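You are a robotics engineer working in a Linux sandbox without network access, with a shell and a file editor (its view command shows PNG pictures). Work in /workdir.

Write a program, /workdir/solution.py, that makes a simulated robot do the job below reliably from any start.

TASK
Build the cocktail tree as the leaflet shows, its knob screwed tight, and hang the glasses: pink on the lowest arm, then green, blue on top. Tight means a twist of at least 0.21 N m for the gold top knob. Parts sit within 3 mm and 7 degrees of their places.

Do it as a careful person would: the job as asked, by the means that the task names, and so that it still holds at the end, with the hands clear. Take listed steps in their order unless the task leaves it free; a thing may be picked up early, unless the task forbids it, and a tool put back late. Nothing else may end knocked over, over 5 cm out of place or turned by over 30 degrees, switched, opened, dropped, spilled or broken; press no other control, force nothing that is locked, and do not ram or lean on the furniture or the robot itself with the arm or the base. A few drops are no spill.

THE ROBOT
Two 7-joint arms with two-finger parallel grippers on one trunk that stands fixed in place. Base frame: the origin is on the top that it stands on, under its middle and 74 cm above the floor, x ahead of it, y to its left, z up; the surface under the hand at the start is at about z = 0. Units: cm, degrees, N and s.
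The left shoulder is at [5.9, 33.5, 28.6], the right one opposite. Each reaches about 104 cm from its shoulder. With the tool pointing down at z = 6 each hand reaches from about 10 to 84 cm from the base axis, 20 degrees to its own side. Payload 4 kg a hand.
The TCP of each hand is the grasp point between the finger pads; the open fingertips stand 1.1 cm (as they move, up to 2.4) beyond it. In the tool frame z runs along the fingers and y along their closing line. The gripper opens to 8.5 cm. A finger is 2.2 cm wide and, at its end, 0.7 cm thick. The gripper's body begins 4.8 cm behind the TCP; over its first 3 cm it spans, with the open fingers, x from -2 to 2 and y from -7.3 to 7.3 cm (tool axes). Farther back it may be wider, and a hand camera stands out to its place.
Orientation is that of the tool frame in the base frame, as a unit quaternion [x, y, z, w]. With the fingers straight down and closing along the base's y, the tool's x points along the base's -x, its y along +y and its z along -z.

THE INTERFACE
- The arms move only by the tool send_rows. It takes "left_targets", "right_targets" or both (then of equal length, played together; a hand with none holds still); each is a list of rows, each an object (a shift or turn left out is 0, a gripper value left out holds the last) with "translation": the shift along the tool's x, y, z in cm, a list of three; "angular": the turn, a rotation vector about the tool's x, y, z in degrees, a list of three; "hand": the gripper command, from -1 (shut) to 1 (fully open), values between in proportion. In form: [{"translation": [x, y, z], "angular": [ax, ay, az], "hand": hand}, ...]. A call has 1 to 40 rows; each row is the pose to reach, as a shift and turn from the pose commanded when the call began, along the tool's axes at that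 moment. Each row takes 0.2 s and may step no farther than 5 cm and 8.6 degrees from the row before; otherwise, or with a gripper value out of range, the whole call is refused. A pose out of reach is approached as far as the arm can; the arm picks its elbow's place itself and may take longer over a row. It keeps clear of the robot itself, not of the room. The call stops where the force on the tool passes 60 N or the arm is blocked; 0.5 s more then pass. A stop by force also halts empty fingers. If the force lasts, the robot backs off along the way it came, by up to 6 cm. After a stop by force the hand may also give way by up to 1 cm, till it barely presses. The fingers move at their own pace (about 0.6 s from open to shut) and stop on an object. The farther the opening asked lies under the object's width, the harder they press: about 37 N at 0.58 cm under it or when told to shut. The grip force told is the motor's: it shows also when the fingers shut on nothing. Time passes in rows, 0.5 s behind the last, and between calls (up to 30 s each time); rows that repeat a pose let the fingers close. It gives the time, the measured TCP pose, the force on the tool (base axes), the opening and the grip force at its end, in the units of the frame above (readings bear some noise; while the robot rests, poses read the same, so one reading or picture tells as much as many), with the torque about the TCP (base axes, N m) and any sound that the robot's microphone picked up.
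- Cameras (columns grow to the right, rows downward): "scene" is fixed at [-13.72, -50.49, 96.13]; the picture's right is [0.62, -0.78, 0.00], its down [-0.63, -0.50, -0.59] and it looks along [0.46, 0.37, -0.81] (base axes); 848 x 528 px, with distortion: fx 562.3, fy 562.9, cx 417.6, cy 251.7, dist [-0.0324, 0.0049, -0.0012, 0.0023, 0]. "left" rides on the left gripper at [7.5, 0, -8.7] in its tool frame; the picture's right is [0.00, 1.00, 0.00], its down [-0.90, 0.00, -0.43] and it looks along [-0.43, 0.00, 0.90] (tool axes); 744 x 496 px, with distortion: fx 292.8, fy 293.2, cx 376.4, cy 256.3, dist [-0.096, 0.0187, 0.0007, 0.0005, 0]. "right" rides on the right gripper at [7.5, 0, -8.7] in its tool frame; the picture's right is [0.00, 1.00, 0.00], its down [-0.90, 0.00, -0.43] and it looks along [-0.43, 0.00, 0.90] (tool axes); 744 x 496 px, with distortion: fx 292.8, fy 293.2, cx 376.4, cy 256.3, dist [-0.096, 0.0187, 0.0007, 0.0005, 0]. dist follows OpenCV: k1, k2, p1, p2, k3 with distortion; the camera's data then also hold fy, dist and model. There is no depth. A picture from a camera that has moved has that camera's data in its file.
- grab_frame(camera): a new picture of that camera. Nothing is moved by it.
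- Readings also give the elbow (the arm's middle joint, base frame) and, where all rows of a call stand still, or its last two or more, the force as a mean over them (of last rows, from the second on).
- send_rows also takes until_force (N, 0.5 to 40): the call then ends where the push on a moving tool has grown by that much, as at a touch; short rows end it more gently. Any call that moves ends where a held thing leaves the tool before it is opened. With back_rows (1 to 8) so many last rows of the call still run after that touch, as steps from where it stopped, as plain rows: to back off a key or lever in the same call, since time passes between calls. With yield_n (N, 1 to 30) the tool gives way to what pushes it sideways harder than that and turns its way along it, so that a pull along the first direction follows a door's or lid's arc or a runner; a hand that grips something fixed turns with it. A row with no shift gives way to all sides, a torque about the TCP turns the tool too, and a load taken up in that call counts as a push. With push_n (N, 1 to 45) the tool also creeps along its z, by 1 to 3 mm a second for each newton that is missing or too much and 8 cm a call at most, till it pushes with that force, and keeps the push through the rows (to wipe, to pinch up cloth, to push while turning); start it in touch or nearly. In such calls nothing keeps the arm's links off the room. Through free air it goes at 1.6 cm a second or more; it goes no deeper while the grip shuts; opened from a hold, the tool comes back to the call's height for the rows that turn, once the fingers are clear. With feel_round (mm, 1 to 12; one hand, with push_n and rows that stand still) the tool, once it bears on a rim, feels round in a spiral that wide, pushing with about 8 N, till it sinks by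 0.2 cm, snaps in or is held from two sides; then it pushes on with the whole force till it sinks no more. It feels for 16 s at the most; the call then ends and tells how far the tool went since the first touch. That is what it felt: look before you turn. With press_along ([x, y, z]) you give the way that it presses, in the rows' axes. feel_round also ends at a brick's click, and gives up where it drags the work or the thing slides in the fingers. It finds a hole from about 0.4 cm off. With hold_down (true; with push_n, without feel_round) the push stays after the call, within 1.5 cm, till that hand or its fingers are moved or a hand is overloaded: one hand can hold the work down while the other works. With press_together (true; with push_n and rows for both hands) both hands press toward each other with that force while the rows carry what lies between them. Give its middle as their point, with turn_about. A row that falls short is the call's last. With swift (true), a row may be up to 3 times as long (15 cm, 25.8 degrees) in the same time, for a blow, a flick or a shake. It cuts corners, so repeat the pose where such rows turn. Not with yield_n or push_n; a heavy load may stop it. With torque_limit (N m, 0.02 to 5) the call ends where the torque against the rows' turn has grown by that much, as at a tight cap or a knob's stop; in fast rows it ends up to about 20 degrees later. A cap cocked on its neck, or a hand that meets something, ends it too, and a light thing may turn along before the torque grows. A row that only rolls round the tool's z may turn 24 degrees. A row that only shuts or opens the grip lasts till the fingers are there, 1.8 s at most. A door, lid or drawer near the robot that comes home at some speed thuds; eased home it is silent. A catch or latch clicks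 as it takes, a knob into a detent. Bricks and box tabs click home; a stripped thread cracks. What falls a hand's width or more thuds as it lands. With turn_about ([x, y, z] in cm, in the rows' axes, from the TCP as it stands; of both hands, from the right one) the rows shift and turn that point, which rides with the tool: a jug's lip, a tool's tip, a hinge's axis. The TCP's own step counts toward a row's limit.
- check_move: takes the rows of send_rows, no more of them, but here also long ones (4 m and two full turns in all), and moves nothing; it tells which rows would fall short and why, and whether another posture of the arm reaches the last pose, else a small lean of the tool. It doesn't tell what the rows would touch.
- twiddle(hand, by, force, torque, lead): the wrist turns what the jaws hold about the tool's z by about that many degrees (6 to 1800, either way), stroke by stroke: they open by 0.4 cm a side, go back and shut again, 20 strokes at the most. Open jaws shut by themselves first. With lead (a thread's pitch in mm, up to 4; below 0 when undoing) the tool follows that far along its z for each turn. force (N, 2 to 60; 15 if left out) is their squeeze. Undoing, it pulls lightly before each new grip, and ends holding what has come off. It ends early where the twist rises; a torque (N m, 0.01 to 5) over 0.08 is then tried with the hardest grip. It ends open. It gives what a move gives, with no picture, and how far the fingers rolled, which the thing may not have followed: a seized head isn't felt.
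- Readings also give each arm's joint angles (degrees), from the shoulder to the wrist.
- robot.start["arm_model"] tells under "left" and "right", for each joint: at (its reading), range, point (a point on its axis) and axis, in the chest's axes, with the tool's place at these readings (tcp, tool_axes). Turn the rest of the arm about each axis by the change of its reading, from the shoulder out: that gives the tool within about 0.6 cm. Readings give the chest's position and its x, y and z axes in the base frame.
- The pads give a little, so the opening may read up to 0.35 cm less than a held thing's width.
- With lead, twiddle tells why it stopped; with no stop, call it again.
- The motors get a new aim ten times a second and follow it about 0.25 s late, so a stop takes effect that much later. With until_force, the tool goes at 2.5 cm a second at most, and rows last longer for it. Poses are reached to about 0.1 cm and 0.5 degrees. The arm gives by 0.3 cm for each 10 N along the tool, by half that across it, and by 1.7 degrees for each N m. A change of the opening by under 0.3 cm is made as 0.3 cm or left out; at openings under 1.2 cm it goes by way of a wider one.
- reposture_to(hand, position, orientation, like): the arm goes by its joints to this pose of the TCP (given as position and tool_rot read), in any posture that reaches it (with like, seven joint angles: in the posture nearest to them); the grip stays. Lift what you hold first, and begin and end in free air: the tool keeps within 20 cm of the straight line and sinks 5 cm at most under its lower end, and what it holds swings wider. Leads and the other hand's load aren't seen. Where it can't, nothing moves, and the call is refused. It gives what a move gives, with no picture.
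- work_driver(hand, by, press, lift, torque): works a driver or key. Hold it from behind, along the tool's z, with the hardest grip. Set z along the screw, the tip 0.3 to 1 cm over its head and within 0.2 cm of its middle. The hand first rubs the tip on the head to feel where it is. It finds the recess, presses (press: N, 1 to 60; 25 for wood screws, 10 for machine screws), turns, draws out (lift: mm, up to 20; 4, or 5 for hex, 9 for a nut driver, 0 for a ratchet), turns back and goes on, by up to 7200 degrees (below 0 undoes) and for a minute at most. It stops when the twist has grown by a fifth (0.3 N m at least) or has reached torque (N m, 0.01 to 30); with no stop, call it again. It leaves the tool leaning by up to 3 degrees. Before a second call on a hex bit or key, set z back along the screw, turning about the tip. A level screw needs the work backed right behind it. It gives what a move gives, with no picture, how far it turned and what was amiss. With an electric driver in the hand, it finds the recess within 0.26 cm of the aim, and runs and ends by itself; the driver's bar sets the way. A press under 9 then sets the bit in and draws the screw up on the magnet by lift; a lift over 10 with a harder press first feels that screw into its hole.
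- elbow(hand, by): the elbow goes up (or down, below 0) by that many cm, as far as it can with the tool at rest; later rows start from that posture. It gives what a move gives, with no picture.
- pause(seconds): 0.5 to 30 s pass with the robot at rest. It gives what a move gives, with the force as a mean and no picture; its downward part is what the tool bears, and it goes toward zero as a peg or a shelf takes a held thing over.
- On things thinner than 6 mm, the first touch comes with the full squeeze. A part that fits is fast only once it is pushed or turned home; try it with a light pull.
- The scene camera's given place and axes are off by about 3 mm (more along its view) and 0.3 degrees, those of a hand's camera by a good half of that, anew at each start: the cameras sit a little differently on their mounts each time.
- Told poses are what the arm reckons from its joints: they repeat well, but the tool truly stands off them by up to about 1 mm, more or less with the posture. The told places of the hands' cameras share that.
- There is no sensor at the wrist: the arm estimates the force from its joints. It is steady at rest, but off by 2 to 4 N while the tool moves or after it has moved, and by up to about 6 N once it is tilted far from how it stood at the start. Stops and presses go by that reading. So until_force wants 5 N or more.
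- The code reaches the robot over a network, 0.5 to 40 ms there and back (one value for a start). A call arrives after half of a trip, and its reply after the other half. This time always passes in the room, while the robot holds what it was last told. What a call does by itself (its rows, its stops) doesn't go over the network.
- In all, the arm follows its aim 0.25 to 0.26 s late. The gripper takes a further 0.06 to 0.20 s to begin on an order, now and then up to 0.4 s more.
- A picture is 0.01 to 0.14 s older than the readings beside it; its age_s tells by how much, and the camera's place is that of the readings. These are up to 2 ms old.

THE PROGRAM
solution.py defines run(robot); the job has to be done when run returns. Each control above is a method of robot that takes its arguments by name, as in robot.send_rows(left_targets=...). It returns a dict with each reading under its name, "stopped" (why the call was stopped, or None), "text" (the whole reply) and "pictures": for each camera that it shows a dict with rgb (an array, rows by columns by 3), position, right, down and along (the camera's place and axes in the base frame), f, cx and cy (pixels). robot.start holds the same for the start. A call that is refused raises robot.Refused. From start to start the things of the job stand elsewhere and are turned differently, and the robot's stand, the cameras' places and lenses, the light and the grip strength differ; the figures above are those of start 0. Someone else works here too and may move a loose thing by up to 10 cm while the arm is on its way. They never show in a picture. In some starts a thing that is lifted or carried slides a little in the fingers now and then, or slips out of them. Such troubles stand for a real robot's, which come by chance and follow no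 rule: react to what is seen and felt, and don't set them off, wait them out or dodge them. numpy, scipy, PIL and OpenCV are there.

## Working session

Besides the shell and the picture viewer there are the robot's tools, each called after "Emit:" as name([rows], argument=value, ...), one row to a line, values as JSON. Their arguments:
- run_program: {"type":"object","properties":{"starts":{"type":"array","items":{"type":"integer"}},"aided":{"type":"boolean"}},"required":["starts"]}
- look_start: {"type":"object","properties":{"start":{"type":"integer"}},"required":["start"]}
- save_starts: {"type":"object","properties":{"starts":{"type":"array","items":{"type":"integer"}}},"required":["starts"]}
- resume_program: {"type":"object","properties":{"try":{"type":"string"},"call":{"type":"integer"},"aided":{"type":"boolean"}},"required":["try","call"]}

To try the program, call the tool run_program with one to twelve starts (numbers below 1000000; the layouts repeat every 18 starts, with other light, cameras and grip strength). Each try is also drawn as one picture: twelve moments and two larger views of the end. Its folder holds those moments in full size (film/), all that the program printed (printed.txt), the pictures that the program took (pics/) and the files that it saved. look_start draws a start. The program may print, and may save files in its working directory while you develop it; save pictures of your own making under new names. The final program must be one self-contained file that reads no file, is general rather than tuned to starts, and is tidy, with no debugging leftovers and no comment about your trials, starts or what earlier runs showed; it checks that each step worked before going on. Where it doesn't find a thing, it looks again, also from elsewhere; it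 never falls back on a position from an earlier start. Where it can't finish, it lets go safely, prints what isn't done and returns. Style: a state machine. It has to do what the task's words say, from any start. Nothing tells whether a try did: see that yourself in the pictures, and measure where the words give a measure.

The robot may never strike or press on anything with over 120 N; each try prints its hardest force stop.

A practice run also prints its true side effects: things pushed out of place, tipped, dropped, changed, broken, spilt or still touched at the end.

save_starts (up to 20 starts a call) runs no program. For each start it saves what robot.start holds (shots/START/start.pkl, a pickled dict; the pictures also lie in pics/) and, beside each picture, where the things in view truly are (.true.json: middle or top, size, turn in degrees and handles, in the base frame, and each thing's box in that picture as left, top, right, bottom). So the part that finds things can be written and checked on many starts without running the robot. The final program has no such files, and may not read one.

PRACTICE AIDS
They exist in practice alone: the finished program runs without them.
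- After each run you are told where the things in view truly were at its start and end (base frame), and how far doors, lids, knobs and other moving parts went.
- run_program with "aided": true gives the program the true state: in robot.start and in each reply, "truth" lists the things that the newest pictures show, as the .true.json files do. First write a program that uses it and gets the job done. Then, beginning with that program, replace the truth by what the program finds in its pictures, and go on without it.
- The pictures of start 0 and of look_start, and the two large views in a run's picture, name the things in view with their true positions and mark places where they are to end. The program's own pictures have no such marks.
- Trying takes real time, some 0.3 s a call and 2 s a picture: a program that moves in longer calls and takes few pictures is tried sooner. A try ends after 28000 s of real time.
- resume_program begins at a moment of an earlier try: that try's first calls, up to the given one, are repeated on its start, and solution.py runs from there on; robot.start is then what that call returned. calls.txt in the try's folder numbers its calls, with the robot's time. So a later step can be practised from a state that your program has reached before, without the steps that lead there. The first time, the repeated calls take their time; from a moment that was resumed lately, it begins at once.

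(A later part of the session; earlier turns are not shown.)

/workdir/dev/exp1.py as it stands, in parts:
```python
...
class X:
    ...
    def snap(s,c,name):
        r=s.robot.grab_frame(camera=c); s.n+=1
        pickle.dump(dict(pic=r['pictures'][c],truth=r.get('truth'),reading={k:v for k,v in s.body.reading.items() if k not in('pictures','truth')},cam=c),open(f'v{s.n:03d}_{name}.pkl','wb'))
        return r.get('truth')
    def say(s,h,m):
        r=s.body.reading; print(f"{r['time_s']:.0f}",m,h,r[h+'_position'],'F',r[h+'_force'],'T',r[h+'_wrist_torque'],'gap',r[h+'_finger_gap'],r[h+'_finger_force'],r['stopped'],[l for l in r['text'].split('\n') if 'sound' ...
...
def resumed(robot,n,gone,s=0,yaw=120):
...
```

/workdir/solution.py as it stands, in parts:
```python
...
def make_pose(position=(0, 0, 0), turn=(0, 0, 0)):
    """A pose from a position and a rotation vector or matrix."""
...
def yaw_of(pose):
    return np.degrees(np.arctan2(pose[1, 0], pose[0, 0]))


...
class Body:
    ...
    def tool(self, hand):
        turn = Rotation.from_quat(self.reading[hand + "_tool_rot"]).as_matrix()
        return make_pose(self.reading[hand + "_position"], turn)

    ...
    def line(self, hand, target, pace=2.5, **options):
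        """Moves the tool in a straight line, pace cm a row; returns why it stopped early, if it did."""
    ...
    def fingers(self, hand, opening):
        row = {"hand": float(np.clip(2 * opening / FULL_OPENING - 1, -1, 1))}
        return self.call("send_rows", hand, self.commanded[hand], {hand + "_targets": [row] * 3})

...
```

```bash
cd /workdir && cat src/30_motion.py src/35_bench.py dev/exp1.py; tail -30 solution.py
```

```text
# ---------------------------------------------------------------- moving

class Trouble(Exception):
    """A step did not work out."""


class Body:
    """The robot's two arms: readings, the pose last commanded, and the basic moves."""

    def __init__(self, robot):
        self.robot, self.reading = robot, robot.start
        self.kinematics = {hand: Kinematics(robot.start, hand) for hand in HANDS}
        self.commanded = {hand: self.tool(hand) for hand in HANDS}

    def tool(self, hand):
        turn = Rotation.from_quat(self.reading[hand + "_tool_rot"]).as_matrix()
        return make_pose(self.reading[hand + "_position"], turn)

    def joints(self, hand):
        return np.array(self.reading[hand + "_joint angles"], float)

    def opening(self, hand):
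        return float(np.clip(self.reading[hand + "_finger_gap"], 0, FULL_OPENING))

    def balls(self, hand):
        """Balls that cover an arm and its hand as they stand."""
        links = self.kinematics[hand].link_balls(self.joints(hand))[0][0]
        return np.vstack([links, place_balls(self.tool(hand), hand_balls(self.opening(hand)))])

    def columns(self):
        """The arms' fixed columns and shoulders, as solids."""
        solids = []
        for x, y, z in (k.shoulder for k in self.kinematics.values()):
            solids += [(x, y, x, y, 4.9, 0, z, 1.0), (x, y, x, y, 6.8, z - 11, z + 6.5, 1.0)]
        return solids

    def call(self, control, hand, target, arguments):
        """Runs a control that should leave the hand at target; returns why it stopped early, if it did."""
        try:
            self.reading = getattr(self.robot, control)(**arguments)
        except self.robot.Refused as refusal:
            raise Trouble(f"{control} was refused: {refusal}") from refusal
        stopped = self.reading["stopped"]
        there = target is not None and np.linalg.norm(target[:3, 3] - self.tool(hand)[:3, 3]) < 0.5
        self.commanded[hand] = target if there and not stopped else self.tool(hand)
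        return stopped

    def line(self, hand, target, pace=2.5, **options):
        """Moves the tool in a straight line, pace cm a row; returns why it stopped early, if it did."""
        step = np.linalg.inv(self.commanded[hand]) @ target
        shift, turn = step[:3, 3], turn_of(step)
        count = int(np.ceil(max(min(np.linalg.norm(shift) / pace, 40), np.linalg.norm(turn) / 6, 1)))
        rows = [{"translation": (shift * k / count).tolist(), "angular": (turn * k / count).tolist()}
                for k in range(1, count + 1)]
        stopped = self.call("send_rows", hand, target, {hand + "_targets": rows, **options})
        if not stopped and np.linalg.norm(target[:3, 3] - self.tool(hand)[:3, 3]) > 1.0:
            return "the move fell short"
        return stopped

    def settle(self, hand, target):
        """Takes out what the last move has left between the tool and its target."""
        for _ in range(2):
            miss = np.linalg.inv(self.tool(hand)) @ target
            if np.linalg.norm(miss[:3, 3]) < 0.06 and np.linalg.norm(turn_of(miss)) < 0.4:
                return
            self.line(hand, self.commanded[hand] @ miss)

    def fingers(self, hand, opening):
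        row = {"hand": float(np.clip(2 * opening / FULL_OPENING - 1, -1, 1))}
        return self.call("send_rows", hand, self.commanded[hand], {hand + "_targets": [row] * 3})

    def reposture(self, hand, joints, target=None):
        """Goes by the joints to a posture; returns why it stopped early, if it did."""
        if target is None:
            target = self.kinematics[hand].forward(joints)[0][0]
        return self.call("reposture_to", hand, target, {
            "hand": hand, "position": target[:3, 3].tolist(), "like": np.asarray(joints).tolist(),
            "orientation": Rotation.from_matrix(target[:3, :3]).as_quat().tolist()})


# ---------------------------------------------------------------- what is where, and how to get at it

PARKED = {"left": np.array([-20, 3, 0, 20, 0, 85, 0]), "right": np.array([0, 0, 0, 20, 0, 85, 0])}


def other(hand):
    return HANDS[1 - HANDS.index(hand)]


def grip_on(shape, side, tilt):
    """The tool's pose in a part's frame when it holds the part from that side, with that tilt."""
    at_point = upright((0, 0, 0), side) @ tool_pose(shape.grip_point, 0, tilt)
    return at_point @ make_pose((0, 0, shape.pad_depth - fingertip(shape.width)))


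def above_ground(tool, shape, ground=0.0):
    """The tool pose, raised if need be so that the fingertips stay off what the part lies on."""
    corners = carry(tool, [(x, 0, fingertip(shape.width)) for x in (-1.1, 1.1)])
    return shifted(tool, UP * max(0.0, ground + 0.25 - corners[:, 2].min()))


@dataclass
class Pick:
    thing: Thing
    approach: Approach
    to_tree: bool       # whether this grip also serves to put the part in its place


class Bench:
    """The room, the tree so far and the loose parts."""

    def __init__(self, body):
        self.body = body
        self.room = None
        self.base = None
        self.first_yaw = 0.0    # of the lowest arm, from the base's own yaw
        self.fitted = []        # Things, posed in the base's frame
        self.loose = []

    def tree(self, fitted=None):
        fitted = self.fitted if fitted is None else fitted
        return [self.base] + [Thing(part.kind, self.base.pose @ part.pose) for part in fitted]

    def sequence(self):
        """The leaflet's steps: each part with its place in the base's frame."""
        steps = []
        for level in range(3):
            height = BASE_TOP + level * LEVEL_HEIGHT
            steps.append(Thing("spacer", upright((0, 0, height))))
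            steps.append(Thing("arm", upright((0, 0, height + SPACER_HEIGHT), self.first_yaw + level * LEVEL_TURN)))
        steps.append(Thing("knob", upright((0, 0, STUD_FOOT))))
        for colour, arm in zip(COLOURS, steps[1:6:2]):
            steps += [Thing(colour, arm.pose @ upright((end * RING_DISTANCE, 0, ARM_HEIGHT - GLASS_SHOULDER)))
                      for end in (1, -1)]
        return steps

    def parked_joints(self, hand):
        return PARKED[hand] * self.body.kinematics[hand].signs

    def obstacles(self, hand, without=None, bearing=lambda thing: False, fitted=None, other_parked=True):
        tree = self.tree(fitted) if self.base else []
        supports = [s for thing in tree if bearing(thing) for s in thing.solids(0.15)]
        solids = [s for thing in tree if not bearing(thing) for s in thing.solids(0.3)]
        solids += [s for thing in self.loose if thing is not without for s in thing.solids(0.6)]
        if other_parked:
            links, tools = self.body.kinematics[other(hand)].link_balls(self.parked_joints(other(hand)))
            arm = np.vstack([links[0], place_balls(tools[0], [(0, 0, -3, 8.5), (2, 0, -13, 9)])])
        else:
            arm = self.body.balls(other(hand))
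        return Obstacles(self.room, supports, solids + MAST_SOLIDS + self.body.columns(), np.vstack([MAST_BALLS, arm]))

    def planner(self, hand, obstacles, kind=None, hold=None):
        """A planner for the bare hand, or for one that has a part at the pose hold in its frame."""
        kinematics = self.body.kinematics[hand]
        if kind is None:
            return Planner(hand, kinematics, obstacles, [self.body.opening(hand)])
        shape = SHAPES[kind]
        return Planner(hand, kinematics, obstacles, [shape.width, shape.opening], place_balls(hold, shape.balls))

    def ways_to_place(self, hand, hold, step, fitted=None):
        """Approaches that bring a held part to its place on the tree."""
        place = self.base.pose @ step.pose
        if step.kind in COLOURS:
            rises = [(2.5, 6, 9), (2.5, 8, 15)]
            def bearing(thing):
                return thing.kind == "arm" and abs(thing.pose[2, 3] - place[2, 3]) < 2
        else:
            rises = [STUD_TOP - place[2, 3] + np.array([0.5, 2, 4.5])]
            def bearing(thing):
                return True
        yaws = range(0, 360, 180 if step.kind == "arm" else 15)
        goals = [place @ upright((0, 0, 0), yaw) @ np.linalg.inv(hold) for yaw in yaws for _ in rises]
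        offsets = [np.outer(rise, UP) for _ in yaws for rise in rises]
        planner = self.planner(hand, self.obstacles(hand, bearing=bearing, fitted=fitted), step.kind, hold)
        return planner.approaches(goals, offsets, np.zeros(len(goals)), self.body.joints(hand))

    def ways_to_set_down(self, hand, kind, hold):
        """Approaches that stand a held part on a free spot of the table, where it is easy to take."""
        shape, obstacles = SHAPES[kind], self.obstacles(hand)
        spots = np.array([(x, y, 0) for x in np.arange(16, self.room.back - 12, 3) for y in np.arange(-27, 28, 3.0)])
        spots = spots + (0, self.base.pose[1, 3] * 0.6, 0)
        probes = np.hstack([spots + 4 * UP, np.zeros((len(spots), 1))])[:, None]
        space = obstacles.slack(probes)[:, 1:].min(1) - shape.radius
        reach = np.max([np.abs(np.linalg.norm((spots - k.shoulder)[:, :2], axis=1) - 46)
                        for k in self.body.kinematics.values()], 0)
        costs = np.clip(reach - 15, 0, None) / 4 + np.clip(11 - space, 0, None) / 1.5
        best = np.argsort(costs)[:5]
        yaws = range(0, 360, 30)
        goals = [upright(spots[k], yaw) @ np.linalg.inv(hold) for k in best for yaw in yaws]
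        offsets = [np.outer((2.5, 6, 11), UP)] * len(goals)
        return self.planner(hand, obstacles, kind, hold).approaches(
            goals, offsets, np.repeat(costs[best], len(yaws)), self.body.joints(hand))

    def ways_to_take(self, hand, thing, tilt):
        """Approaches that take a loose part: from straight above, or in from the side under an overhang."""
        shape = SHAPES[thing.kind]
        rest = [thing.pose]
        if thing.kind == "spacer" and lean_of(thing.pose) > 30:
            rest.append(thing.pose @ make_pose((0, 0, shape.height), (180, 0, 0)))
        goals, offsets, costs = [], [], []
        for pose in rest:
            for side in range(0, 360, 180 if thing.kind == "arm" else 15):
                tool = pose @ grip_on(shape, side, tilt)
                if abs(tool[2, 1]) > 0.1 or tool[2, 2] > -0.3:
                    continue
                out = unit(tool[:3, 0] * (1, 1, 0))
                goals += [above_ground(tool, shape)] * 3
                offsets += [np.outer((3.5, 7, 11), UP), np.outer((3.5, 9, 19), UP),
                            [1.5 * UP, 3.5 * UP + 7 * out, 12 * UP + 9 * out]]
                costs += [0, 0.7, 1.5]
        if not goals:
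            return []
        hold = np.linalg.inv(grip_on(shape, 0, tilt))
        planner = self.planner(hand, self.obstacles(hand, without=thing), thing.kind, hold)
        return planner.approaches(goals, offsets, costs, self.body.joints(hand))

    def placing_costs(self, step, fitted=None):
        """For each hand and tilt of the grip, what it costs to put a part in this place."""
        shape, costs = SHAPES[step.kind], {}
        for hand in HANDS:
            for rank, tilt in enumerate(shape.tilts):
                hold = np.linalg.inv(above_ground(grip_on(shape, 0, tilt), shape))
                ways = [] if step.kind == "knob" and tilt else self.ways_to_place(hand, hold, step, fitted)
                costs[hand, tilt] = 0.5 * rank + (ways[0].cost if ways else np.inf)
        return costs

    def picks(self, step):
        """The ways to take a part for this step, best first; else those that only get it out of its corner."""
        placing = self.placing_costs(step)
        for to_tree in (True, False):
            ranked = []
            for (hand, tilt), cost in placing.items():
                if np.isfinite(cost) != to_tree:
                    continue
                for thing in (t for t in self.loose if t.kind == step.kind):
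                    ranked += [(way.cost + (cost if to_tree else 0), Pick(thing, way, to_tree))
                               for way in self.ways_to_take(hand, thing, tilt)[:3]]
            if ranked:
                return [pick for _, pick in sorted(ranked, key=lambda entry: entry[0])]
        return []

    def choose_first_yaw(self):
        """Turns the design by sixths of a turn so that its arms and glasses have most room."""
        def strain(yaw):
            self.first_yaw = yaw
            steps = self.sequence()
            return sum(min(40, *self.placing_costs(step, steps[:k]).values())
                       for k, step in enumerate(steps) if step.kind not in ("spacer", "knob"))
        self.first_yaw = min((0.0, 60.0, 120.0), key=strain)


import pickle
np.set_printoptions(precision=2,suppress=True,linewidth=200)
KIND={'tree base':'base','short black spacer':'spacer','gold tree arm':'arm','gold top knob':'knob','pink tasting glass':'pink','green tasting glass':'green','blue tasting glass':'blue','leaflet':'leaflet'}
class X:
    def __init__(s,robot):
        s.robot=robot; s.body=Body(robot); s.b=Bench(s.body); s.rnd=np.random.default_rng(0); s.n=0
        T=robot.start['truth']; b=s.b
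        for t in T:
            k=KIND[t['name']]; p=upright((*t['centre'][:2],t['foot_top_z'][0]),t['yaw'])
            if k=='base': b.base=Thing(k,p)
            elif k=='leaflet':
                x,y=t['centre'][:2]; back=64 if x<55 else 70
                if y>-20: b.room=Room(back,y+31,[upright((x-9.65,y,0)),upright((back-20.5,y+33-141,0))])
            elif p[2,3]<1: b.loose.append(Thing(k,p))
    def snap(s,c,name):
        r=s.robot.grab_frame(camera=c); s.n+=1
        pickle.dump(dict(pic=r['pictures'][c],truth=r.get('truth'),reading={k:v for k,v in s.body.reading.items() if k not in('pictures','truth')},cam=c),open(f'v{s.n:03d}_{name}.pkl','wb'))
        return r.get('truth')
    def say(s,h,m):
        r=s.body.reading; print(f"{r['time_s']:.0f}",m,h,r[h+'_position'],'F',r[h+'_force'],'T',r[h+'_wrist_torque'],'gap',r[h+'_finger_gap'],r[h+'_finger_force'],r['stopped'],[l for l in r['text'].split('\n') if 'sound' in l or 'hear' in l])
    def travel(s,pl,q,target=None):
        h=pl.hand; path=pl.transit(s.body.joints(h),q,s.rnd)
        for k,w in enumerate(path):
            st=s.body.reposture(h,w,target if k==len(path)-1 else None)
            e=np.abs(s.body.joints(h)-w).max()
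            if st or e>3: print('  repo',st,round(e,1))
    def park(s,h):
        if np.abs(s.body.joints(h)-s.b.parked_joints(h)).max()>5:
            s.travel(s.b.planner(h,s.b.obstacles(h,other_parked=False)),s.b.parked_joints(h))
    def near(s,T,kind,p):
        c=[t for t in T if KIND.get(t['name'])==kind]
        return min(c,key=lambda t:np.linalg.norm(np.array(t['centre'])-p)) if c else None
    def step(s,st,k):
        b,body=s.b,s.body; sh=SHAPES[st.kind]
        for _ in range(3):
            p=b.picks(st)[0]; a=p.approach; h=a.hand
            s.park(other(h)); body.fingers(h,sh.opening)
            s.travel(b.planner(h,b.obstacles(h)),a.joints,a.waypoints[0])
            T=s.snap(h,f'{k}_{st.kind}_hover'); t=s.near(T,st.kind,p.thing.pose[:3,3])
            if np.linalg.norm(np.array(t['centre'][:2])-p.thing.pose[:2,3])<0.5: break
            print('MOVED',t,p.thing.pose[:3,3]); p.thing.pose=upright((*t['centre'][:2],0),t['yaw'])
        body.line(h,a.waypoints[2]); s.snap(h,f'{k}_{st.kind}_low')
        body.line(h,a.waypoints[3],until_force=8); body.settle(h,a.waypoints[3]); body.fingers(h,0); s.say(h,'grip '+st.kind)
        hold=np.linalg.inv(body.tool(h))@p.thing.pose; hold[1,3]=0
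        b.loose.remove(p.thing)
        for w in a.waypoints[2::-2]: body.line(h,w)
        s.say(h,'lifted')
        W=b.ways_to_place(h,hold,st)[0]
        s.travel(b.planner(h,b.obstacles(h),st.kind,hold),W.joints,W.waypoints[0])
        T=s.snap(h,f'{k}_{st.kind}_held'); P=body.tool(h)@hold; t=s.near(T,st.kind,P[:3,3]); print('  held exp',carry(P,[(0,0,sh.height/2)])[0],round(yaw_of(P),1),'true',t['centre'],t['yaw'],t['tilt'],'base',s.near(T,'base',P[:3,3]))
        body.line(h,W.waypoints[2]); body.settle(h,W.waypoints[2]); s.snap(h,f'{k}_{st.kind}_entry')
        body.line(h,W.waypoints[3],until_force=8); s.say(h,'down'); print('  left to go',body.tool(h)[:3,3]-W.waypoints[3][:3,3])
        if st.kind=='knob': return h,W
        body.fingers(h,sh.opening); s.say(h,'released'); body.line(h,W.waypoints[0]); b.fitted.append(st)
        T=s.snap(h,f'{k}_{st.kind}_done'); P=b.base.pose@st.pose; t=s.near(T,st.kind,carry(P,[(0,0,sh.height/2)])[0]); print('  placed',t and (t['centre'],t['yaw'],t['tilt'],t['foot_top_z']),'want',P[:3,3],round(yaw_of(P))); t=s.near(T,'base',P[:3,3])
        if t: print('  base',t['centre'],t['yaw'],t['tilt']); b.base.pose=upright((*t['centre'][:2],0),t['yaw'])
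def resumed(robot,n,gone,s=0,yaw=120):
    st=pickle.load(open(f'/workdir/shots/{s}/start.pkl','rb'))
    now=robot.pause(seconds=0.5)
    import json
    robot.start=dict(now); robot.start['arm_model']=st['arm_model']; robot.start['truth']=json.load(open(f'/workdir/shots/{s}/pics/000_scene.true.json'))['things']
    x=X(robot); x.b.first_yaw=yaw; x.b.fitted=x.b.sequence()[:n]
    x.b.loose=[t for t in x.b.loose if not any(np.linalg.norm(t.pose[:2,3]-g)<1 for g in gone)]
    return x
            if np.linalg.norm(np.array(t['centre'][:2])-p.thing.pose[:2,3])<0.5: break
            print('MOVED',t,p.thing.pose[:3,3]); p.thing.pose=upright((*t['centre'][:2],0),t['yaw'])
        body.line(h,a.waypoints[2]); s.snap(h,f'{k}_{st.kind}_low')
        body.line(h,a.waypoints[3],until_force=8); body.settle(h,a.waypoints[3]); body.fingers(h,0); s.say(h,'grip '+st.kind)
        hold=np.linalg.inv(body.tool(h))@p.thing.pose; hold[1,3]=0
        b.loose.remove(p.thing)
        for w in a.waypoints[2::-2]: body.line(h,w)
        s.say(h,'lifted')
        W=b.ways_to_place(h,hold,st)[0]
        s.travel(b.planner(h,b.obstacles(h),st.kind,hold),W.joints,W.waypoints[0])
        T=s.snap(h,f'{k}_{st.kind}_held'); P=body.tool(h)@hold; t=s.near(T,st.kind,P[:3,3]); print('  held exp',carry(P,[(0,0,sh.height/2)])[0],round(yaw_of(P),1),'true',t['centre'],t['yaw'],t['tilt'],'base',s.near(T,'base',P[:3,3]))
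        body.line(h,W.waypoints[2]); body.settle(h,W.waypoints[2]); s.snap(h,f'{k}_{st.kind}_entry')
        body.line(h,W.waypoints[3],until_force=8); s.say(h,'down'); print('  left to go',body.tool(h)[:3,3]-W.waypoints[3][:3,3])
        if st.kind=='knob': return h,W
        body.fingers(h,sh.opening); s.say(h,'released'); body.line(h,W.waypoints[0]); b.fitted.append(st)
        T=s.snap(h,f'{k}_{st.kind}_done'); P=b.base.pose@st.pose; t=s.near(T,st.kind,carry(P,[(0,0,sh.height/2)])[0]); print('  placed',t and (t['centre'],t['yaw'],t['tilt'],t['foot_top_z']),'want',P[:3,3],round(yaw_of(P))); t=s.near(T,'base',P[:3,3])
        if t: print('  base',t['centre'],t['yaw'],t['tilt']); b.base.pose=upright((*t['centre'][:2],0),t['yaw'])
def resumed(robot,n,gone,s=0,yaw=120):
    st=pickle.load(open(f'/workdir/shots/{s}/start.pkl','rb'))
    now=robot.pause(seconds=0.5)
    import json
    robot.start=dict(now); robot.start['arm_model']=st['arm_model']; robot.start['truth']=json.load(open(f'/workdir/shots/{s}/pics/000_scene.true.json'))['things']
    x=X(robot); x.b.first_yaw=yaw; x.b.fitted=x.b.sequence()[:n]
    x.b.loose=[t for t in x.b.loose if not any(np.linalg.norm(t.pose[:2,3]-g)<1 for g in gone)]
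    return x
def run(robot):
    x=resumed(robot,4,[(29.6,-10.6),(35.6,-16.8),(30.4,28.7),(41.3,33.6)])
    for k,st in list(enumerate(x.b.sequence()))[4:7]: r=x.step(st,k)
    print(x.body.reading['text'])
    x.snap('scene','knob_on')
```

View /workdir/start0/pics/000_scene.png

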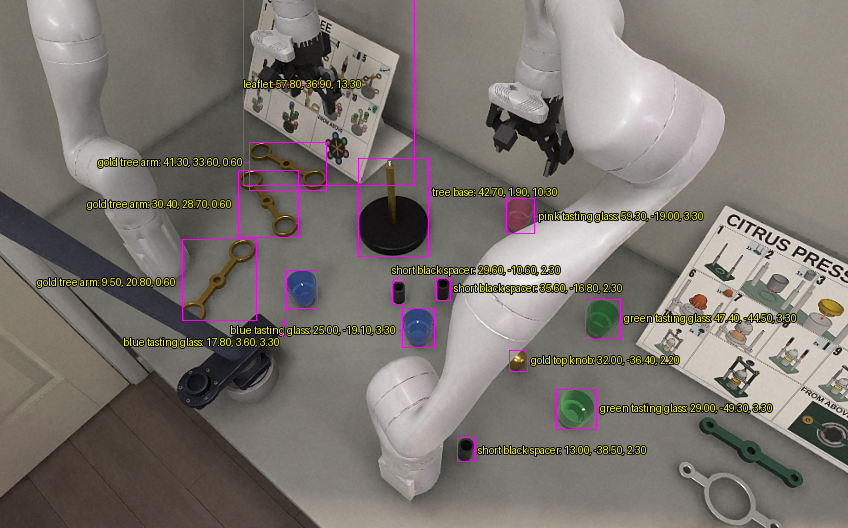

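```bash
cd /workdir && cat runs/006_start0/printed.txt | tail -40; tail -8 runs/006_start0/calls.txt; cat dev/rect.py dev/truth.py dev/show.py dev/mont.py dev/plantest.py; cat shots/0/pics/000_scene.true.json | head -c 2500
```

```text
  placed ([42.7, 1.8, 16.1], 18.0, 0, [13.8, 18.3]) want [42.7  1.9 13.8] -1
  base [42.7, 1.9, 10.3] -1.0 0
  repo None 9.8
202 grip arm right [14.07, 21.92, 2.84] F [0.7, -0.7, 3.9] T [0.15, -0.15, 0.02] gap 1.2 36.9 None []
204 lifted right [22.86, 24.1, 14.91] F [2.8, -0.4, 1.8] T [0.12, 0.27, 0.01] gap 1.2 37.1 None []
  held exp [42.66  1.91 25.74] -121.0 true [42.7, 1.9, 25.8] -121.0 0 base {'name': 'tree base', 'centre': [42.7, 1.9, 10.3], 'size': [15.0, 15.0, 20.7], 'yaw': -1.0, 'tilt': 0, 'foot_top_z': [0.0, 20.7]}
214 down right [40.31, -2.14, 21.14] F [0.6, -0.2, 0.7] T [-0.17, 0.22, -0.1] gap 1.2 36.7 None []
  left to go [ 0.02  0.   -0.  ]
216 released right [40.31, -2.14, 21.14] F [0.4, -0.1, 1.4] T [-0.13, 0.19, -0.07] gap 3.44 0.1 None []
  placed ([42.7, 1.9, 18.9], -121.0, 0, [18.3, 19.5]) want [42.7  1.9 18.3] -121
  base [42.7, 1.9, 10.3] -1.0 0
  repo None 9.8
  repo None 4.1
  repo None 4.2
232 grip knob right [31.97, -36.4, 3.86] F [2.3, 1.6, 3.3] T [-0.29, 0.25, 0.09] gap 3.08 36.6 None []
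234 lifted right [31.94, -36.38, 14.87] F [2.5, 0.9, -1.3] T [-0.18, 0.45, -0.03] gap 3.08 36.8 None []
  held exp [42.67  1.96 27.37] 58.8 true [42.7, 1.9, 27.4] 59.0 0 base {'name': 'tree base', 'centre': [42.7, 1.9, 10.3], 'size': [15.0, 15.0, 20.7], 'yaw': -1.0, 'tilt': 0, 'foot_top_z': [0.0, 20.7]}
244 down right [42.73, 1.89, 24.1] F [1.7, 2.4, 1.5] T [-0.44, 0.18, -0.09] gap 3.08 36.2 stopped in row 1 (right hand): the force on the tool changed by as much as was asked; the commanded pose now lies on the row's line, as far along as the tool got []
  left to go [ 0.02 -0.    0.74]
time_s: 243.7
left_position: [47.19, 17.85, 90.0]
left_tool_rot: [0.796, -0.143, 0.58, 0.102]
left_force: [-0.5, 1.8, -0.9]
left_wrist_torque: [-0.71, -0.39, -0.48]
left_finger_gap: 3.4
left_finger_force: 0.1
left_joint angles: [27.2, 2.7, 9.8, 20.4, -2.7, 84.9, 0.8]
left_elbow: [8.1, 32.48, 70.6]
right_position: [42.73, 1.89, 24.1]
right_tool_rot: [-0.599, 0.801, -0.002, -0.001]
right_force: [1.7, 2.4, 1.5]
right_wrist_torque: [-0.44, 0.18, -0.09]
right_finger_gap: 3.08
right_finger_force: 36.2
right_joint angles: [44.3, 29.8, 1.2, 78.9, -0.4, 71.4, -149.4]
right_elbow: [21.41, -18.79, 65.1]
right joints allow a turn about the tool's z of: [30.0, -360.0]
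chest position: [0.01, 0.01, 28.58]
chest axes: [[1.0, 0.0, 0.0], [0.0, 1.0, 0.0], [0.0, 0.0, 1.0]]
stopped in row 1 (right hand): the force on the tool changed by as much as was asked; the commanded pose now lies on the row's line, as far along as the tool got
141 234.4 s send_rows
142 239.1 s reposture_to
143 241.5 s reposture_to
144 241.5 s grab_frame
145 242.4 s send_rows
146 242.4 s grab_frame
147 243.7 s send_rows
148 243.7 s grab_frame
import numpy as np,cv2,pickle
def proj(pic,P):
    P=np.asarray(P,float)-pic['position']
    z=P@pic['along']; x=P@pic['right']/z; y=P@pic['down']/z
    k1,k2,p1,p2,k3=pic['dist']; r2=x*x+y*y; g=1+k1*r2+k2*r2*r2
    return np.stack([pic['cx']+pic['f']*(x*g+2*p1*x*y+p2*(r2+2*x*x)),pic['cy']+pic['fy']*(y*g+p1*(r2+2*y*y)+2*p2*x*y)],-1)
def rect(pic,o,ex,ey,xr,yr,s,grid=1,gamma=0.7):
    xs=np.arange(xr[0],xr[1],1/s); ys=np.arange(yr[1],yr[0],-1/s)
    X,Y=np.meshgrid(xs,ys); P=np.array(o)+X[...,None]*np.array(ex)+Y[...,None]*np.array(ey)
    uv=proj(pic,P).astype(np.float32)
    im=cv2.remap(pic['rgb'][:,:,::-1].copy(),uv[...,0],uv[...,1],cv2.INTER_CUBIC)
    im=(255*(im/255.)**gamma).astype(np.uint8); g=im.copy()
    for x in np.arange(np.ceil(xr[0]/grid)*grid,xr[1],grid):
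        c=int(round((x-xr[0])*s)); cv2.line(g,(c,0),(c,im.shape[0]),(255,255,0),1); cv2.putText(im,f'{x:g}',(c+2,12),0,0.4,(0,0,255),1);cv2.putText(g,f'{x:g}',(c+2,12),0,0.4,(0,0,255),1)
    for y in np.arange(np.ceil(yr[0]/grid)*grid,yr[1],grid):
        c=int(round((yr[1]-y)*s)); cv2.line(g,(0,c),(im.shape[1],c),(255,255,0),1); cv2.putText(im,f'{y:g}',(2,c-2),0,0.4,(0,0,255),1);cv2.putText(g,f'{y:g}',(2,c-2),0,0.4,(0,0,255),1)
    return cv2.addWeighted(im,0.7,g,0.3,0)
def side(pic,xy,xr,zr,s,grid=1):
    d=np.array(xy)-pic['position'][:2]; d/=np.linalg.norm(d)
    return rect(pic,[*xy,0],[d[1],-d[0],0],[0,0,1],xr,zr,s,grid)
def top(pic,xyz,r,s,grid=1,yaw=0,ry=None):
    c,n=np.cos(np.radians(yaw)),np.sin(np.radians(yaw)); ry=ry or r
    return rect(pic,xyz,[c,n,0],[-n,c,0],(-r,r),(-ry,ry),s,grid)
import json,pickle,numpy as np
KIND={'tree base':'base','short black spacer':'spacer','gold tree arm':'arm','gold top knob':'knob','pink tasting glass':'pink','green tasting glass':'green','blue tasting glass':'blue','leaflet':'leaflet'}
def layout(s):
    T={}
    import glob
    for d in glob.glob('/workdir/shots/*'):
      if int(d.split('/')[-1])%18==s%18:
        for c in ['scene','left','right']:
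            for t in json.load(open(f'{d}/pics/000_{c}.true.json'))['things']:
                T[(t['name'],tuple(t['centre']))]=t
    return [(KIND[t['name']],t['centre'][0],t['centre'][1],t['yaw']) for t in T.values()]
import sys,pickle,cv2,glob,os
sys.path.insert(0,'/workdir/dev')
from mont import mont
out,cols,scale=sys.argv[1],int(sys.argv[2]),float(sys.argv[3])
ims=[]
for f in sys.argv[4:]:
    im=pickle.load(open(f,'rb'))['pic']['rgb'][:,:,::-1].copy()
    cv2.putText(im,os.path.basename(f)[:-4],(5,20),0,0.7,(0,0,255),2); ims.append(im)
mont(ims,out,cols,scale)
import cv2,numpy as np,sys
def mont(files,out,cols,scale=1.0):
    ims=[cv2.imread(f) if isinstance(f,str) else f for f in files]
    h=max(i.shape[0] for i in ims); w=max(i.shape[1] for i in ims)
    rows=(len(ims)+cols-1)//cols
    M=np.zeros((rows*h,cols*w,3),np.uint8)
    for k,i in enumerate(ims):
        M[k//cols*h:k//cols*h+i.shape[0],k%cols*w:k%cols*w+i.shape[1]]=i
    if scale!=1: M=cv2.resize(M,None,fx=scale,fy=scale,interpolation=cv2.INTER_AREA if scale<1 else cv2.INTER_CUBIC)
    cv2.imwrite(out,M)
if __name__=='__main__':
    mont(sys.argv[4:],sys.argv[1],int(sys.argv[2]),float(sys.argv[3]))
import sys,time,pickle,glob
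sys.path.insert(0,'/workdir/dev')
from truth import *
exec(''.join(open(f).read() for f in sorted(glob.glob('/workdir/src/[123]*.py'))))
np.set_printoptions(precision=1,suppress=True,linewidth=160)
class Fake: pass
for s in map(int,sys.argv[1:]):
    r=Fake(); r.start=dict(pickle.load(open(f'/workdir/shots/{s}/start.pkl','rb')))
    body=Body(r); b=Bench(body); L=layout(s)
    lf=[t for t in L if t[0]=='leaflet']; lf.sort(key=lambda t:-t[2])
    x,y=lf[0][1:3]
    if s==1: x,y=53.5,80
    back=64 if x<55 else 70
    b.room=Room(back,y+31,[upright((x-9.65,y,0)),upright((back-20.5,y+33-141,0))])
    for k,x,y,a in L:
        if k=='base': b.base=Thing(k,upright((x,y,0),a))
        elif k!='leaflet': b.loose.append(Thing(k,upright((x,y,0),a)))
    t=time.time(); b.choose_first_yaw(); out=[f'{s}: yaw {b.first_yaw} {time.time()-t:.0f}s']
    rnd=np.random.default_rng(0); t=time.time(); q={h:b.parked_joints(h) for h in HANDS}
    for st in b.sequence():
        if not any(t_.kind==st.kind for t_ in b.loose): out.append(st.kind+':none'); b.fitted.append(st); continue
        P=b.picks(st)
        if not P: out.append(st.kind+':FAIL'); b.fitted.append(st); continue
        p=P[0]; a=p.approach; h=a.hand; sh=SHAPES[st.kind]
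        if np.abs(q[other(h)]-b.parked_joints(other(h))).max()>1:
            if Planner(other(h),body.kinematics[other(h)],b.obstacles(other(h)),[8.5]).transit(q[other(h)],b.parked_joints(other(h)),rnd) is None: out.append('NOPARK')
            q[other(h)]=b.parked_joints(other(h))
        tr=Planner(h,body.kinematics[h],b.obstacles(h),[sh.opening]).transit(q[h],a.joints,rnd)
        hold=np.linalg.inv(a.waypoints[-1])@p.thing.pose
        b.loose.remove(p.thing); body.reading[h+'_joint angles']=a.joints
        W=b.ways_to_place(h,hold,st) if p.to_tree else b.ways_to_set_down(h,st.kind,hold)
        tr2=b.planner(h,b.obstacles(h),st.kind,hold).transit(a.joints,W[0].joints,rnd) if W else None
        if W: q[h]=W[0].joints; body.reading[h+'_joint angles']=q[h]
        out.append(f"{st.kind[:2]}{'' if p.to_tree else '-RELAY'} {h[0]} t{180-lean_of(a.waypoints[-1]):.0f} c{a.cost:.0f}/{W[0].cost if W else 99:.0f} n{len(tr) if tr else 'X'}{len(tr2) if tr2 else 'X'}")
        b.fitted.append(st)
    print(' | '.join(out),f'{time.time()-t:.0f}s',flush=True)
{"time_s": 0.0, "things": [{"name": "tree base", "centre": [42.7, 1.9, 10.3], "size": [15.0, 15.0, 20.7], "yaw": -1.0, "tilt": 0, "foot_top_z": [0.0, 20.7], "box": [358, 158, 428, 256]}, {"name": "short black spacer", "centre": [35.6, -16.8, 2.3], "size": [2.5, 2.5, 4.5], "yaw": -168.0, "tilt": 0, "foot_top_z": [0.0, 4.5], "box": [436, 278, 450, 300]}, {"name": "gold tree arm", "centre": [9.5, 20.8, 0.6], "size": [22.4, 5.3, 1.2], "yaw": 14.0, "tilt": 0, "foot_top_z": [0.0, 1.2], "box": [182, 239, 256, 320]}, {"name": "pink tasting glass", "centre": [59.3, -19.0, 3.3], "size": [5.8, 5.8, 6.6], "yaw": -126.0, "tilt": 0, "foot_top_z": [0.0, 6.6], "box": [506, 198, 534, 233]}, {"name": "pink tasting glass", "centre": [34.6, -26.3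, 3.3], "size": [5.8, 5.8, 6.6], "yaw": 53.0, "tilt": 0, "foot_top_z": [0.0, 6.6]}, {"name": "short black spacer", "centre": [13.0, -38.5, 2.3], "size": [2.5, 2.5, 4.5], "yaw": 26.0, "tilt": 0, "foot_top_z": [0.0, 4.5], "box": [457, 437, 474, 461]}, {"name": "gold tree arm", "centre": [30.4, 28.7, 0.6], "size": [22.4, 5.3, 1.2], "yaw": -106.0, "tilt": 0, "foot_top_z": [0.0, 1.2], "box": [238, 170, 298, 237]}, {"name": "green tasting glass", "centre": [29.0, -49.3, 3.3], "size": [5.8, 5.8, 6.6], "yaw": -100.0, "tilt": 0, "foot_top_z": [0.0, 6.6], "box": [556, 389, 596, 429]}, {"name": "green tasting glass", "centre": [47.4, -44.5, 3.3], "size": [5.8, 5.8, 6.6], "yaw": -173.0, "tilt": 0, "foot_top_z": [0.0, 6.6], "box": [585, 299, 620, 339]}, {"name": "short black spacer", "centre": [29.6, -10.6, 2.3], "size": [2.5, 2.5, 4.5], "yaw": -100.0, "tilt": 0, "foot_top_z": [0.0, 4.5], "box": [392, 281, 405, 304]}, {"name": "gold tree arm", "centre": [41.3, 33.6, 0.6], "size": [22.4, 5.3, 1.2], "yaw": -85.0, "tilt": 0, "foot_top_z": [0.0, 1.2], "box": [249, 142, 326, 190]}, {"name": "blue tasting glass", "centre": [25.0, -19.1, 3.3], "size": [5.8, 5.8, 6.6], "yaw": -158.0, "tilt": 0, "foot_top_z": [0.0, 6.6], "box": [402, 308, 434, 347]}, {"name": "blue tasting glass", "centre": [17.8, 3.6, 3.3], "size": [5.8, 5.8, 6.6], "yaw": -120.0, "tilt": 0, "foot_top_z": [0.0, 6.6], "box": [286, 270, 317, 308]}, {"name": "gold top knob", "centre": [32.0, -36.4, 2.2], "size": [3.2, 3.2, 4.3], "yaw": 70.0, "tilt": 0, "foot_top_z": [0.0, 4.3], "box": [509, 350, 527, 371]}, {"name": "leaflet", "centre": [57.8, 36.9, 13.3], "size": [42.0, 19.3, 26.5], "yaw": -91.0, "tilt": 0, "foot_top_z": [0.0, 26.5], "box": [243, -13, 414, 185]}]}
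```

```bash
cd /workdir && cat > dev/run2.py <<'EOF'

def run(robot):
    x=resumed(robot,6,[(29.6,-10.6),(35.6,-16.8),(30.4,28.7),(41.3,33.6),(13,-38.5),(9.5,20.8),(32,-36.4)])
    def tr():
        T=robot.pause(seconds=0.5).get('truth') or robot.grab_frame(camera='right')['truth']
        for t in T:
            if t['name'] in('gold top knob','tree base'): print('   ',t)
    tr()
    for i in range(8):
        r=robot.twiddle(hand='right',by=720,force=15,torque=0.3,lead=1.25)
        print(r['text'] if i==0 else [l for l in r['text'].split('\n') if not l.startswith(('left','chest'))]); print(r['stopped'], [k for k in r if k not in x.body.reading])
        tr()
        if r['stopped']: break
    x.snap('scene','knob_on')
EOF
cat src/[123]*.py dev/exp1.py dev/run2.py > solution.py
```

```text
(no output)
```

Emit:
resume_program(try="006_start0", call=148, aided=true)

```text
start 0: the program ran to its end; ended at 439 s after 9 calls; force stops 0; side effects: none; picture: runs/007_start0/film.png
truly, at the start (base frame, cm): tree base middle [42.7, 1.9, 10.3], turned -1.0 degrees; short black spacer middle [35.6, -16.8, 2.3], turned -168.0 degrees; gold tree arm middle [9.5, 20.8, 0.6], turned 14.0 degrees; pink tasting glass middle [59.3, -19.0, 3.3], turned -126.0 degrees; pink tasting glass middle [34.6, -26.3, 3.3], turned 53.0 degrees; short black spacer middle [13.0, -38.5, 2.3], turned 26.0 degrees; gold tree arm middle [30.4, 28.7, 0.6], turned -106.0 degrees; green tasting glass middle [29.0, -49.3, 3.3], turned -100.0 degrees; green tasting glass middle [47.4, -44.5, 3.3], turned -173.0 degrees; short black spacer middle [29.6, -10.6, 2.3], turned -100.0 degrees; gold tree arm middle [41.3, 33.6, 0.6], turned -85.0 degrees; blue tasting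 glass middle [25.0, -19.1, 3.3], turned -158.0 degrees; blue tasting glass middle [17.8, 3.6, 3.3], turned -120.0 degrees; gold top knob middle [32.0, -36.4, 2.2], turned 70.0 degrees; leaflet middle [57.8, 36.9, 13.3], turned -91.0 degrees
truly, at the end (base frame, cm): tree base middle [42.7, 1.9, 10.3], turned -1.0 degrees; short black spacer middle [42.7, 1.9, 10.3], turned -136.0 degrees; gold tree arm middle [42.7, 1.9, 18.9], turned -121.0 degrees; pink tasting glass middle [59.3, -19.0, 3.3], turned -126.0 degrees; pink tasting glass middle [34.6, -26.3, 3.3], turned 53.0 degrees; short black spacer middle [42.7, 1.9, 16.0], turned 29.0 degrees; gold tree arm middle [42.7, 1.9, 7.5], turned 119.0 degrees; green tasting glass middle [29.0, -49.3, 3.3], turned -100.0 degrees; green tasting glass middle [47.4, -44.5, 3.3], turned -173.0 degrees; short black spacer middle [42.7, 1.9, 4.6], turned -61.0 degrees; gold tree arm middle [42.7, 1.9, 13.2], turned 179.0 degrees; blue tasting glass middle [25.0, -19.1, 3.3], turned -158.0 degrees; blue tasting glass middle [17.8, 3.6, 3.3], turned -120.0 degrees; gold top knob middle [42.7, 1.9, 21.6], turned 48.0 degrees; leaflet middle [57.8, 36.9, 13.3], turned -91.0 degrees
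_wrist_torque: [-0.75, -0.38, -0.48]
left_finger_gap: 3.4
left_finger_force: 0.1
left_joint angles: [27.3, 2.7, 9.8, 20.5, -2.7, 84.8, 0.8]
left_elbow: [8.09, 32.51, 70.61]
right_position: [42.72, 1.88, 24.32]
right_tool_rot: [-0.6, 0.8, -0.005, 0.003]
right_force: [1.0, 1.6, 0.5]
right_mean force: [1.02, 1.55, 0.52]
right_wrist_torque: [-0.3, 0.13, -0.01]
right_finger_gap: 4.6
right_finger_force: 0.1
right_joint angles: [54.7, 29.8, 17.9, 79.4, -8.7, 71.9, -142.6]
right_elbow: [18.7, -16.11, 65.0]
chest position: [0.01, 0.01, 28.58]
chest axes: [[1.0, 0.0, 0.0], [0.0, 1.0, 0.0], [0.0, 0.0, 1.0]]
fingers rolled: 720.0
strokes: 5
None ['fingers rolled', 'strokes']
    {'name': 'tree base', 'centre': [42.7, 1.9, 10.3], 'size': [15.0, 15.0, 20.7], 'yaw': -1.0, 'tilt': 0, 'foot_top_z': [0.0, 20.7]}
    {'name': 'gold top knob', 'centre': [42.7, 1.9, 22.1], 'size': [3.2, 3.2, 4.3], 'yaw': 59.0, 'tilt': 0, 'foot_top_z': [20.0, 24.3]}
['time_s: 366.0', 'right_position: [42.7, 1.85, 24.04]', 'right_tool_rot: [-0.6, 0.8, -0.008, -0.006]', 'right_force: [1.2, 0.8, 3.0]', 'right_mean force: [1.11, 0.56, 2.71]', 'right_wrist_torque: [-0.11, 0.08, -0.18]', 'right_finger_gap: 4.6', 'right_finger_force: 0.0', 'right_joint angles: [62.0, 31.9, 30.6, 79.0, -15.2, 74.0, -137.1]', 'right_elbow: [17.09, -13.4, 64.1]', 'fingers rolled: 720.0', 'strokes: 5']
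None ['fingers rolled', 'strokes']
    {'name': 'tree base', 'centre': [42.7, 1.9, 10.3], 'size': [15.0, 15.0, 20.7], 'yaw': -1.0, 'tilt': 0, 'foot_top_z': [0.0, 20.7]}
    {'name': 'gold top knob', 'centre': [42.7, 1.9, 21.9], 'size': [3.2, 3.2, 4.3], 'yaw': 59.0, 'tilt': 0, 'foot_top_z': [19.7, 24.0]}
['time_s: 438.3', 'right_position: [42.7, 1.92, 23.93]', 'right_tool_rot: [0.783, -0.623, 0.002, 0.009]', 'right_force: [1.8, 0.1, 1.2]', 'right_mean force: [1.67, 0.15, 1.2]', 'right_wrist_torque: [-0.15, 0.13, -0.05]', 'right_finger_gap: 4.64', 'right_finger_force: 0.1', 'right_joint angles: [61.4, 32.1, 30.0, 78.8, -15.4, 74.1, -107.8]', 'right_elbow: [17.38, -13.39, 64.1]', 'fingers rolled: 690.0', 'strokes: 6', 'stopped: the twist at the wrist rose to the torque asked for']
the twist at the wrist rose to the torque asked for ['fingers rolled', 'strokes']
    {'name': 'tree base', 'centre': [42.7, 1.9, 10.3], 'size': [15.0, 15.0, 20.7], 'yaw': -1.0, 'tilt': 0, 'foot_top_z': [0.0, 20.7]}
    {'name': 'gold top knob', 'centre': [42.7, 1.9, 21.6], 'size': [3.2, 3.2, 4.3], 'yaw': 48.0, 'tilt': 0, 'foot_top_z': [19.5, 23.8]}
```

```bash
cd /workdir && head -30 runs/007_start0/printed.txt; cat runs/007_start0/calls.txt | tail -12; cat > dev/run2.py <<'EOF'

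def run(robot):
    x=resumed(robot,6,[(29.6,-10.6),(35.6,-16.8),(30.4,28.7),(41.3,33.6),(13,-38.5),(9.5,20.8),(32,-36.4)])
    def tr():
        T=robot.pause(seconds=0.5).get('truth') or robot.grab_frame(camera='right')['truth']
        return [(t['yaw'],t['centre']) for t in T if t['name'] in('gold top knob','tree base')]
    print(tr()); x.say('right','open')
    x.body.fingers('right',0); x.say('right','shut')
    for i in range(24):
        x.body.line('right',x.body.commanded['right']@make_pose(turn=(0,0,2)))
        x.say('right',f'{2*i+2} yaw {yaw_of(x.body.tool("right")):.1f} {tr()}')
EOF
cat src/[123]*.py dev/exp1.py dev/run2.py > solution.py
```

```text
    {'name': 'tree base', 'centre': [42.7, 1.9, 10.3], 'size': [15.0, 15.0, 20.7], 'yaw': -1.0, 'tilt': 0, 'foot_top_z': [0.0, 20.7]}
    {'name': 'gold top knob', 'centre': [42.7, 1.9, 22.4], 'size': [3.2, 3.2, 4.3], 'yaw': 59.0, 'tilt': 0, 'foot_top_z': [20.2, 24.5]}
time_s: 304.2
left_position: [47.22, 17.82, 89.98]
left_tool_rot: [0.796, -0.143, 0.579, 0.102]
left_force: [-0.3, 2.3, -1.0]
left_mean force: [-0.3, 2.22, -0.87]
left_wrist_torque: [-0.75, -0.38, -0.48]
left_finger_gap: 3.4
left_finger_force: 0.1
left_joint angles: [27.3, 2.7, 9.8, 20.5, -2.7, 84.8, 0.8]
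left_elbow: [8.09, 32.51, 70.61]
right_position: [42.72, 1.88, 24.32]
right_tool_rot: [-0.6, 0.8, -0.005, 0.003]
right_force: [1.0, 1.6, 0.5]
right_mean force: [1.02, 1.55, 0.52]
right_wrist_torque: [-0.3, 0.13, -0.01]
right_finger_gap: 4.6
right_finger_force: 0.1
right_joint angles: [54.7, 29.8, 17.9, 79.4, -8.7, 71.9, -142.6]
right_elbow: [18.7, -16.11, 65.0]
chest position: [0.01, 0.01, 28.58]
chest axes: [[1.0, 0.0, 0.0], [0.0, 1.0, 0.0], [0.0, 0.0, 1.0]]
fingers rolled: 720.0
strokes: 5
None ['fingers rolled', 'strokes']
    {'name': 'tree base', 'centre': [42.7, 1.9, 10.3], 'size': [15.0, 15.0, 20.7], 'yaw': -1.0, 'tilt': 0, 'foot_top_z': [0.0, 20.7]}
    {'name': 'gold top knob', 'centre': [42.7, 1.9, 22.1], 'size': [3.2, 3.2, 4.3], 'yaw': 59.0, 'tilt': 0, 'foot_top_z': [20.0, 24.3]}
['time_s: 366.0', 'right_position: [42.7, 1.85, 24.04]', 'right_tool_rot: [-0.6, 0.8, -0.008, -0.006]', 'right_force: [1.2, 0.8, 3.0]', 'right_mean force: [1.11, 0.56, 2.71]', 'right_wrist_torque: [-0.11, 0.08, -0.18]', 'right_finger_gap: 4.6', 'right_finger_force: 0.0', 'right_joint angles: [62.0, 31.9, 30.6, 79.0, -15.2, 74.0, -137.1]', 'right_elbow: [17.09, -13.4, 64.1]', 'fingers rolled: 720.0', 'strokes: 5']
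None ['fingers rolled', 'strokes']
146 241.7 s grab_frame
147 243.0 s send_rows
148 243.1 s grab_frame
149 244.1 s pause
150 245.1 s pause
151 304.2 s twiddle
152 305.3 s pause
153 366.0 s twiddle
154 367.0 s pause
155 438.3 s twiddle
156 439.3 s pause
157 439.3 s grab_frame
```

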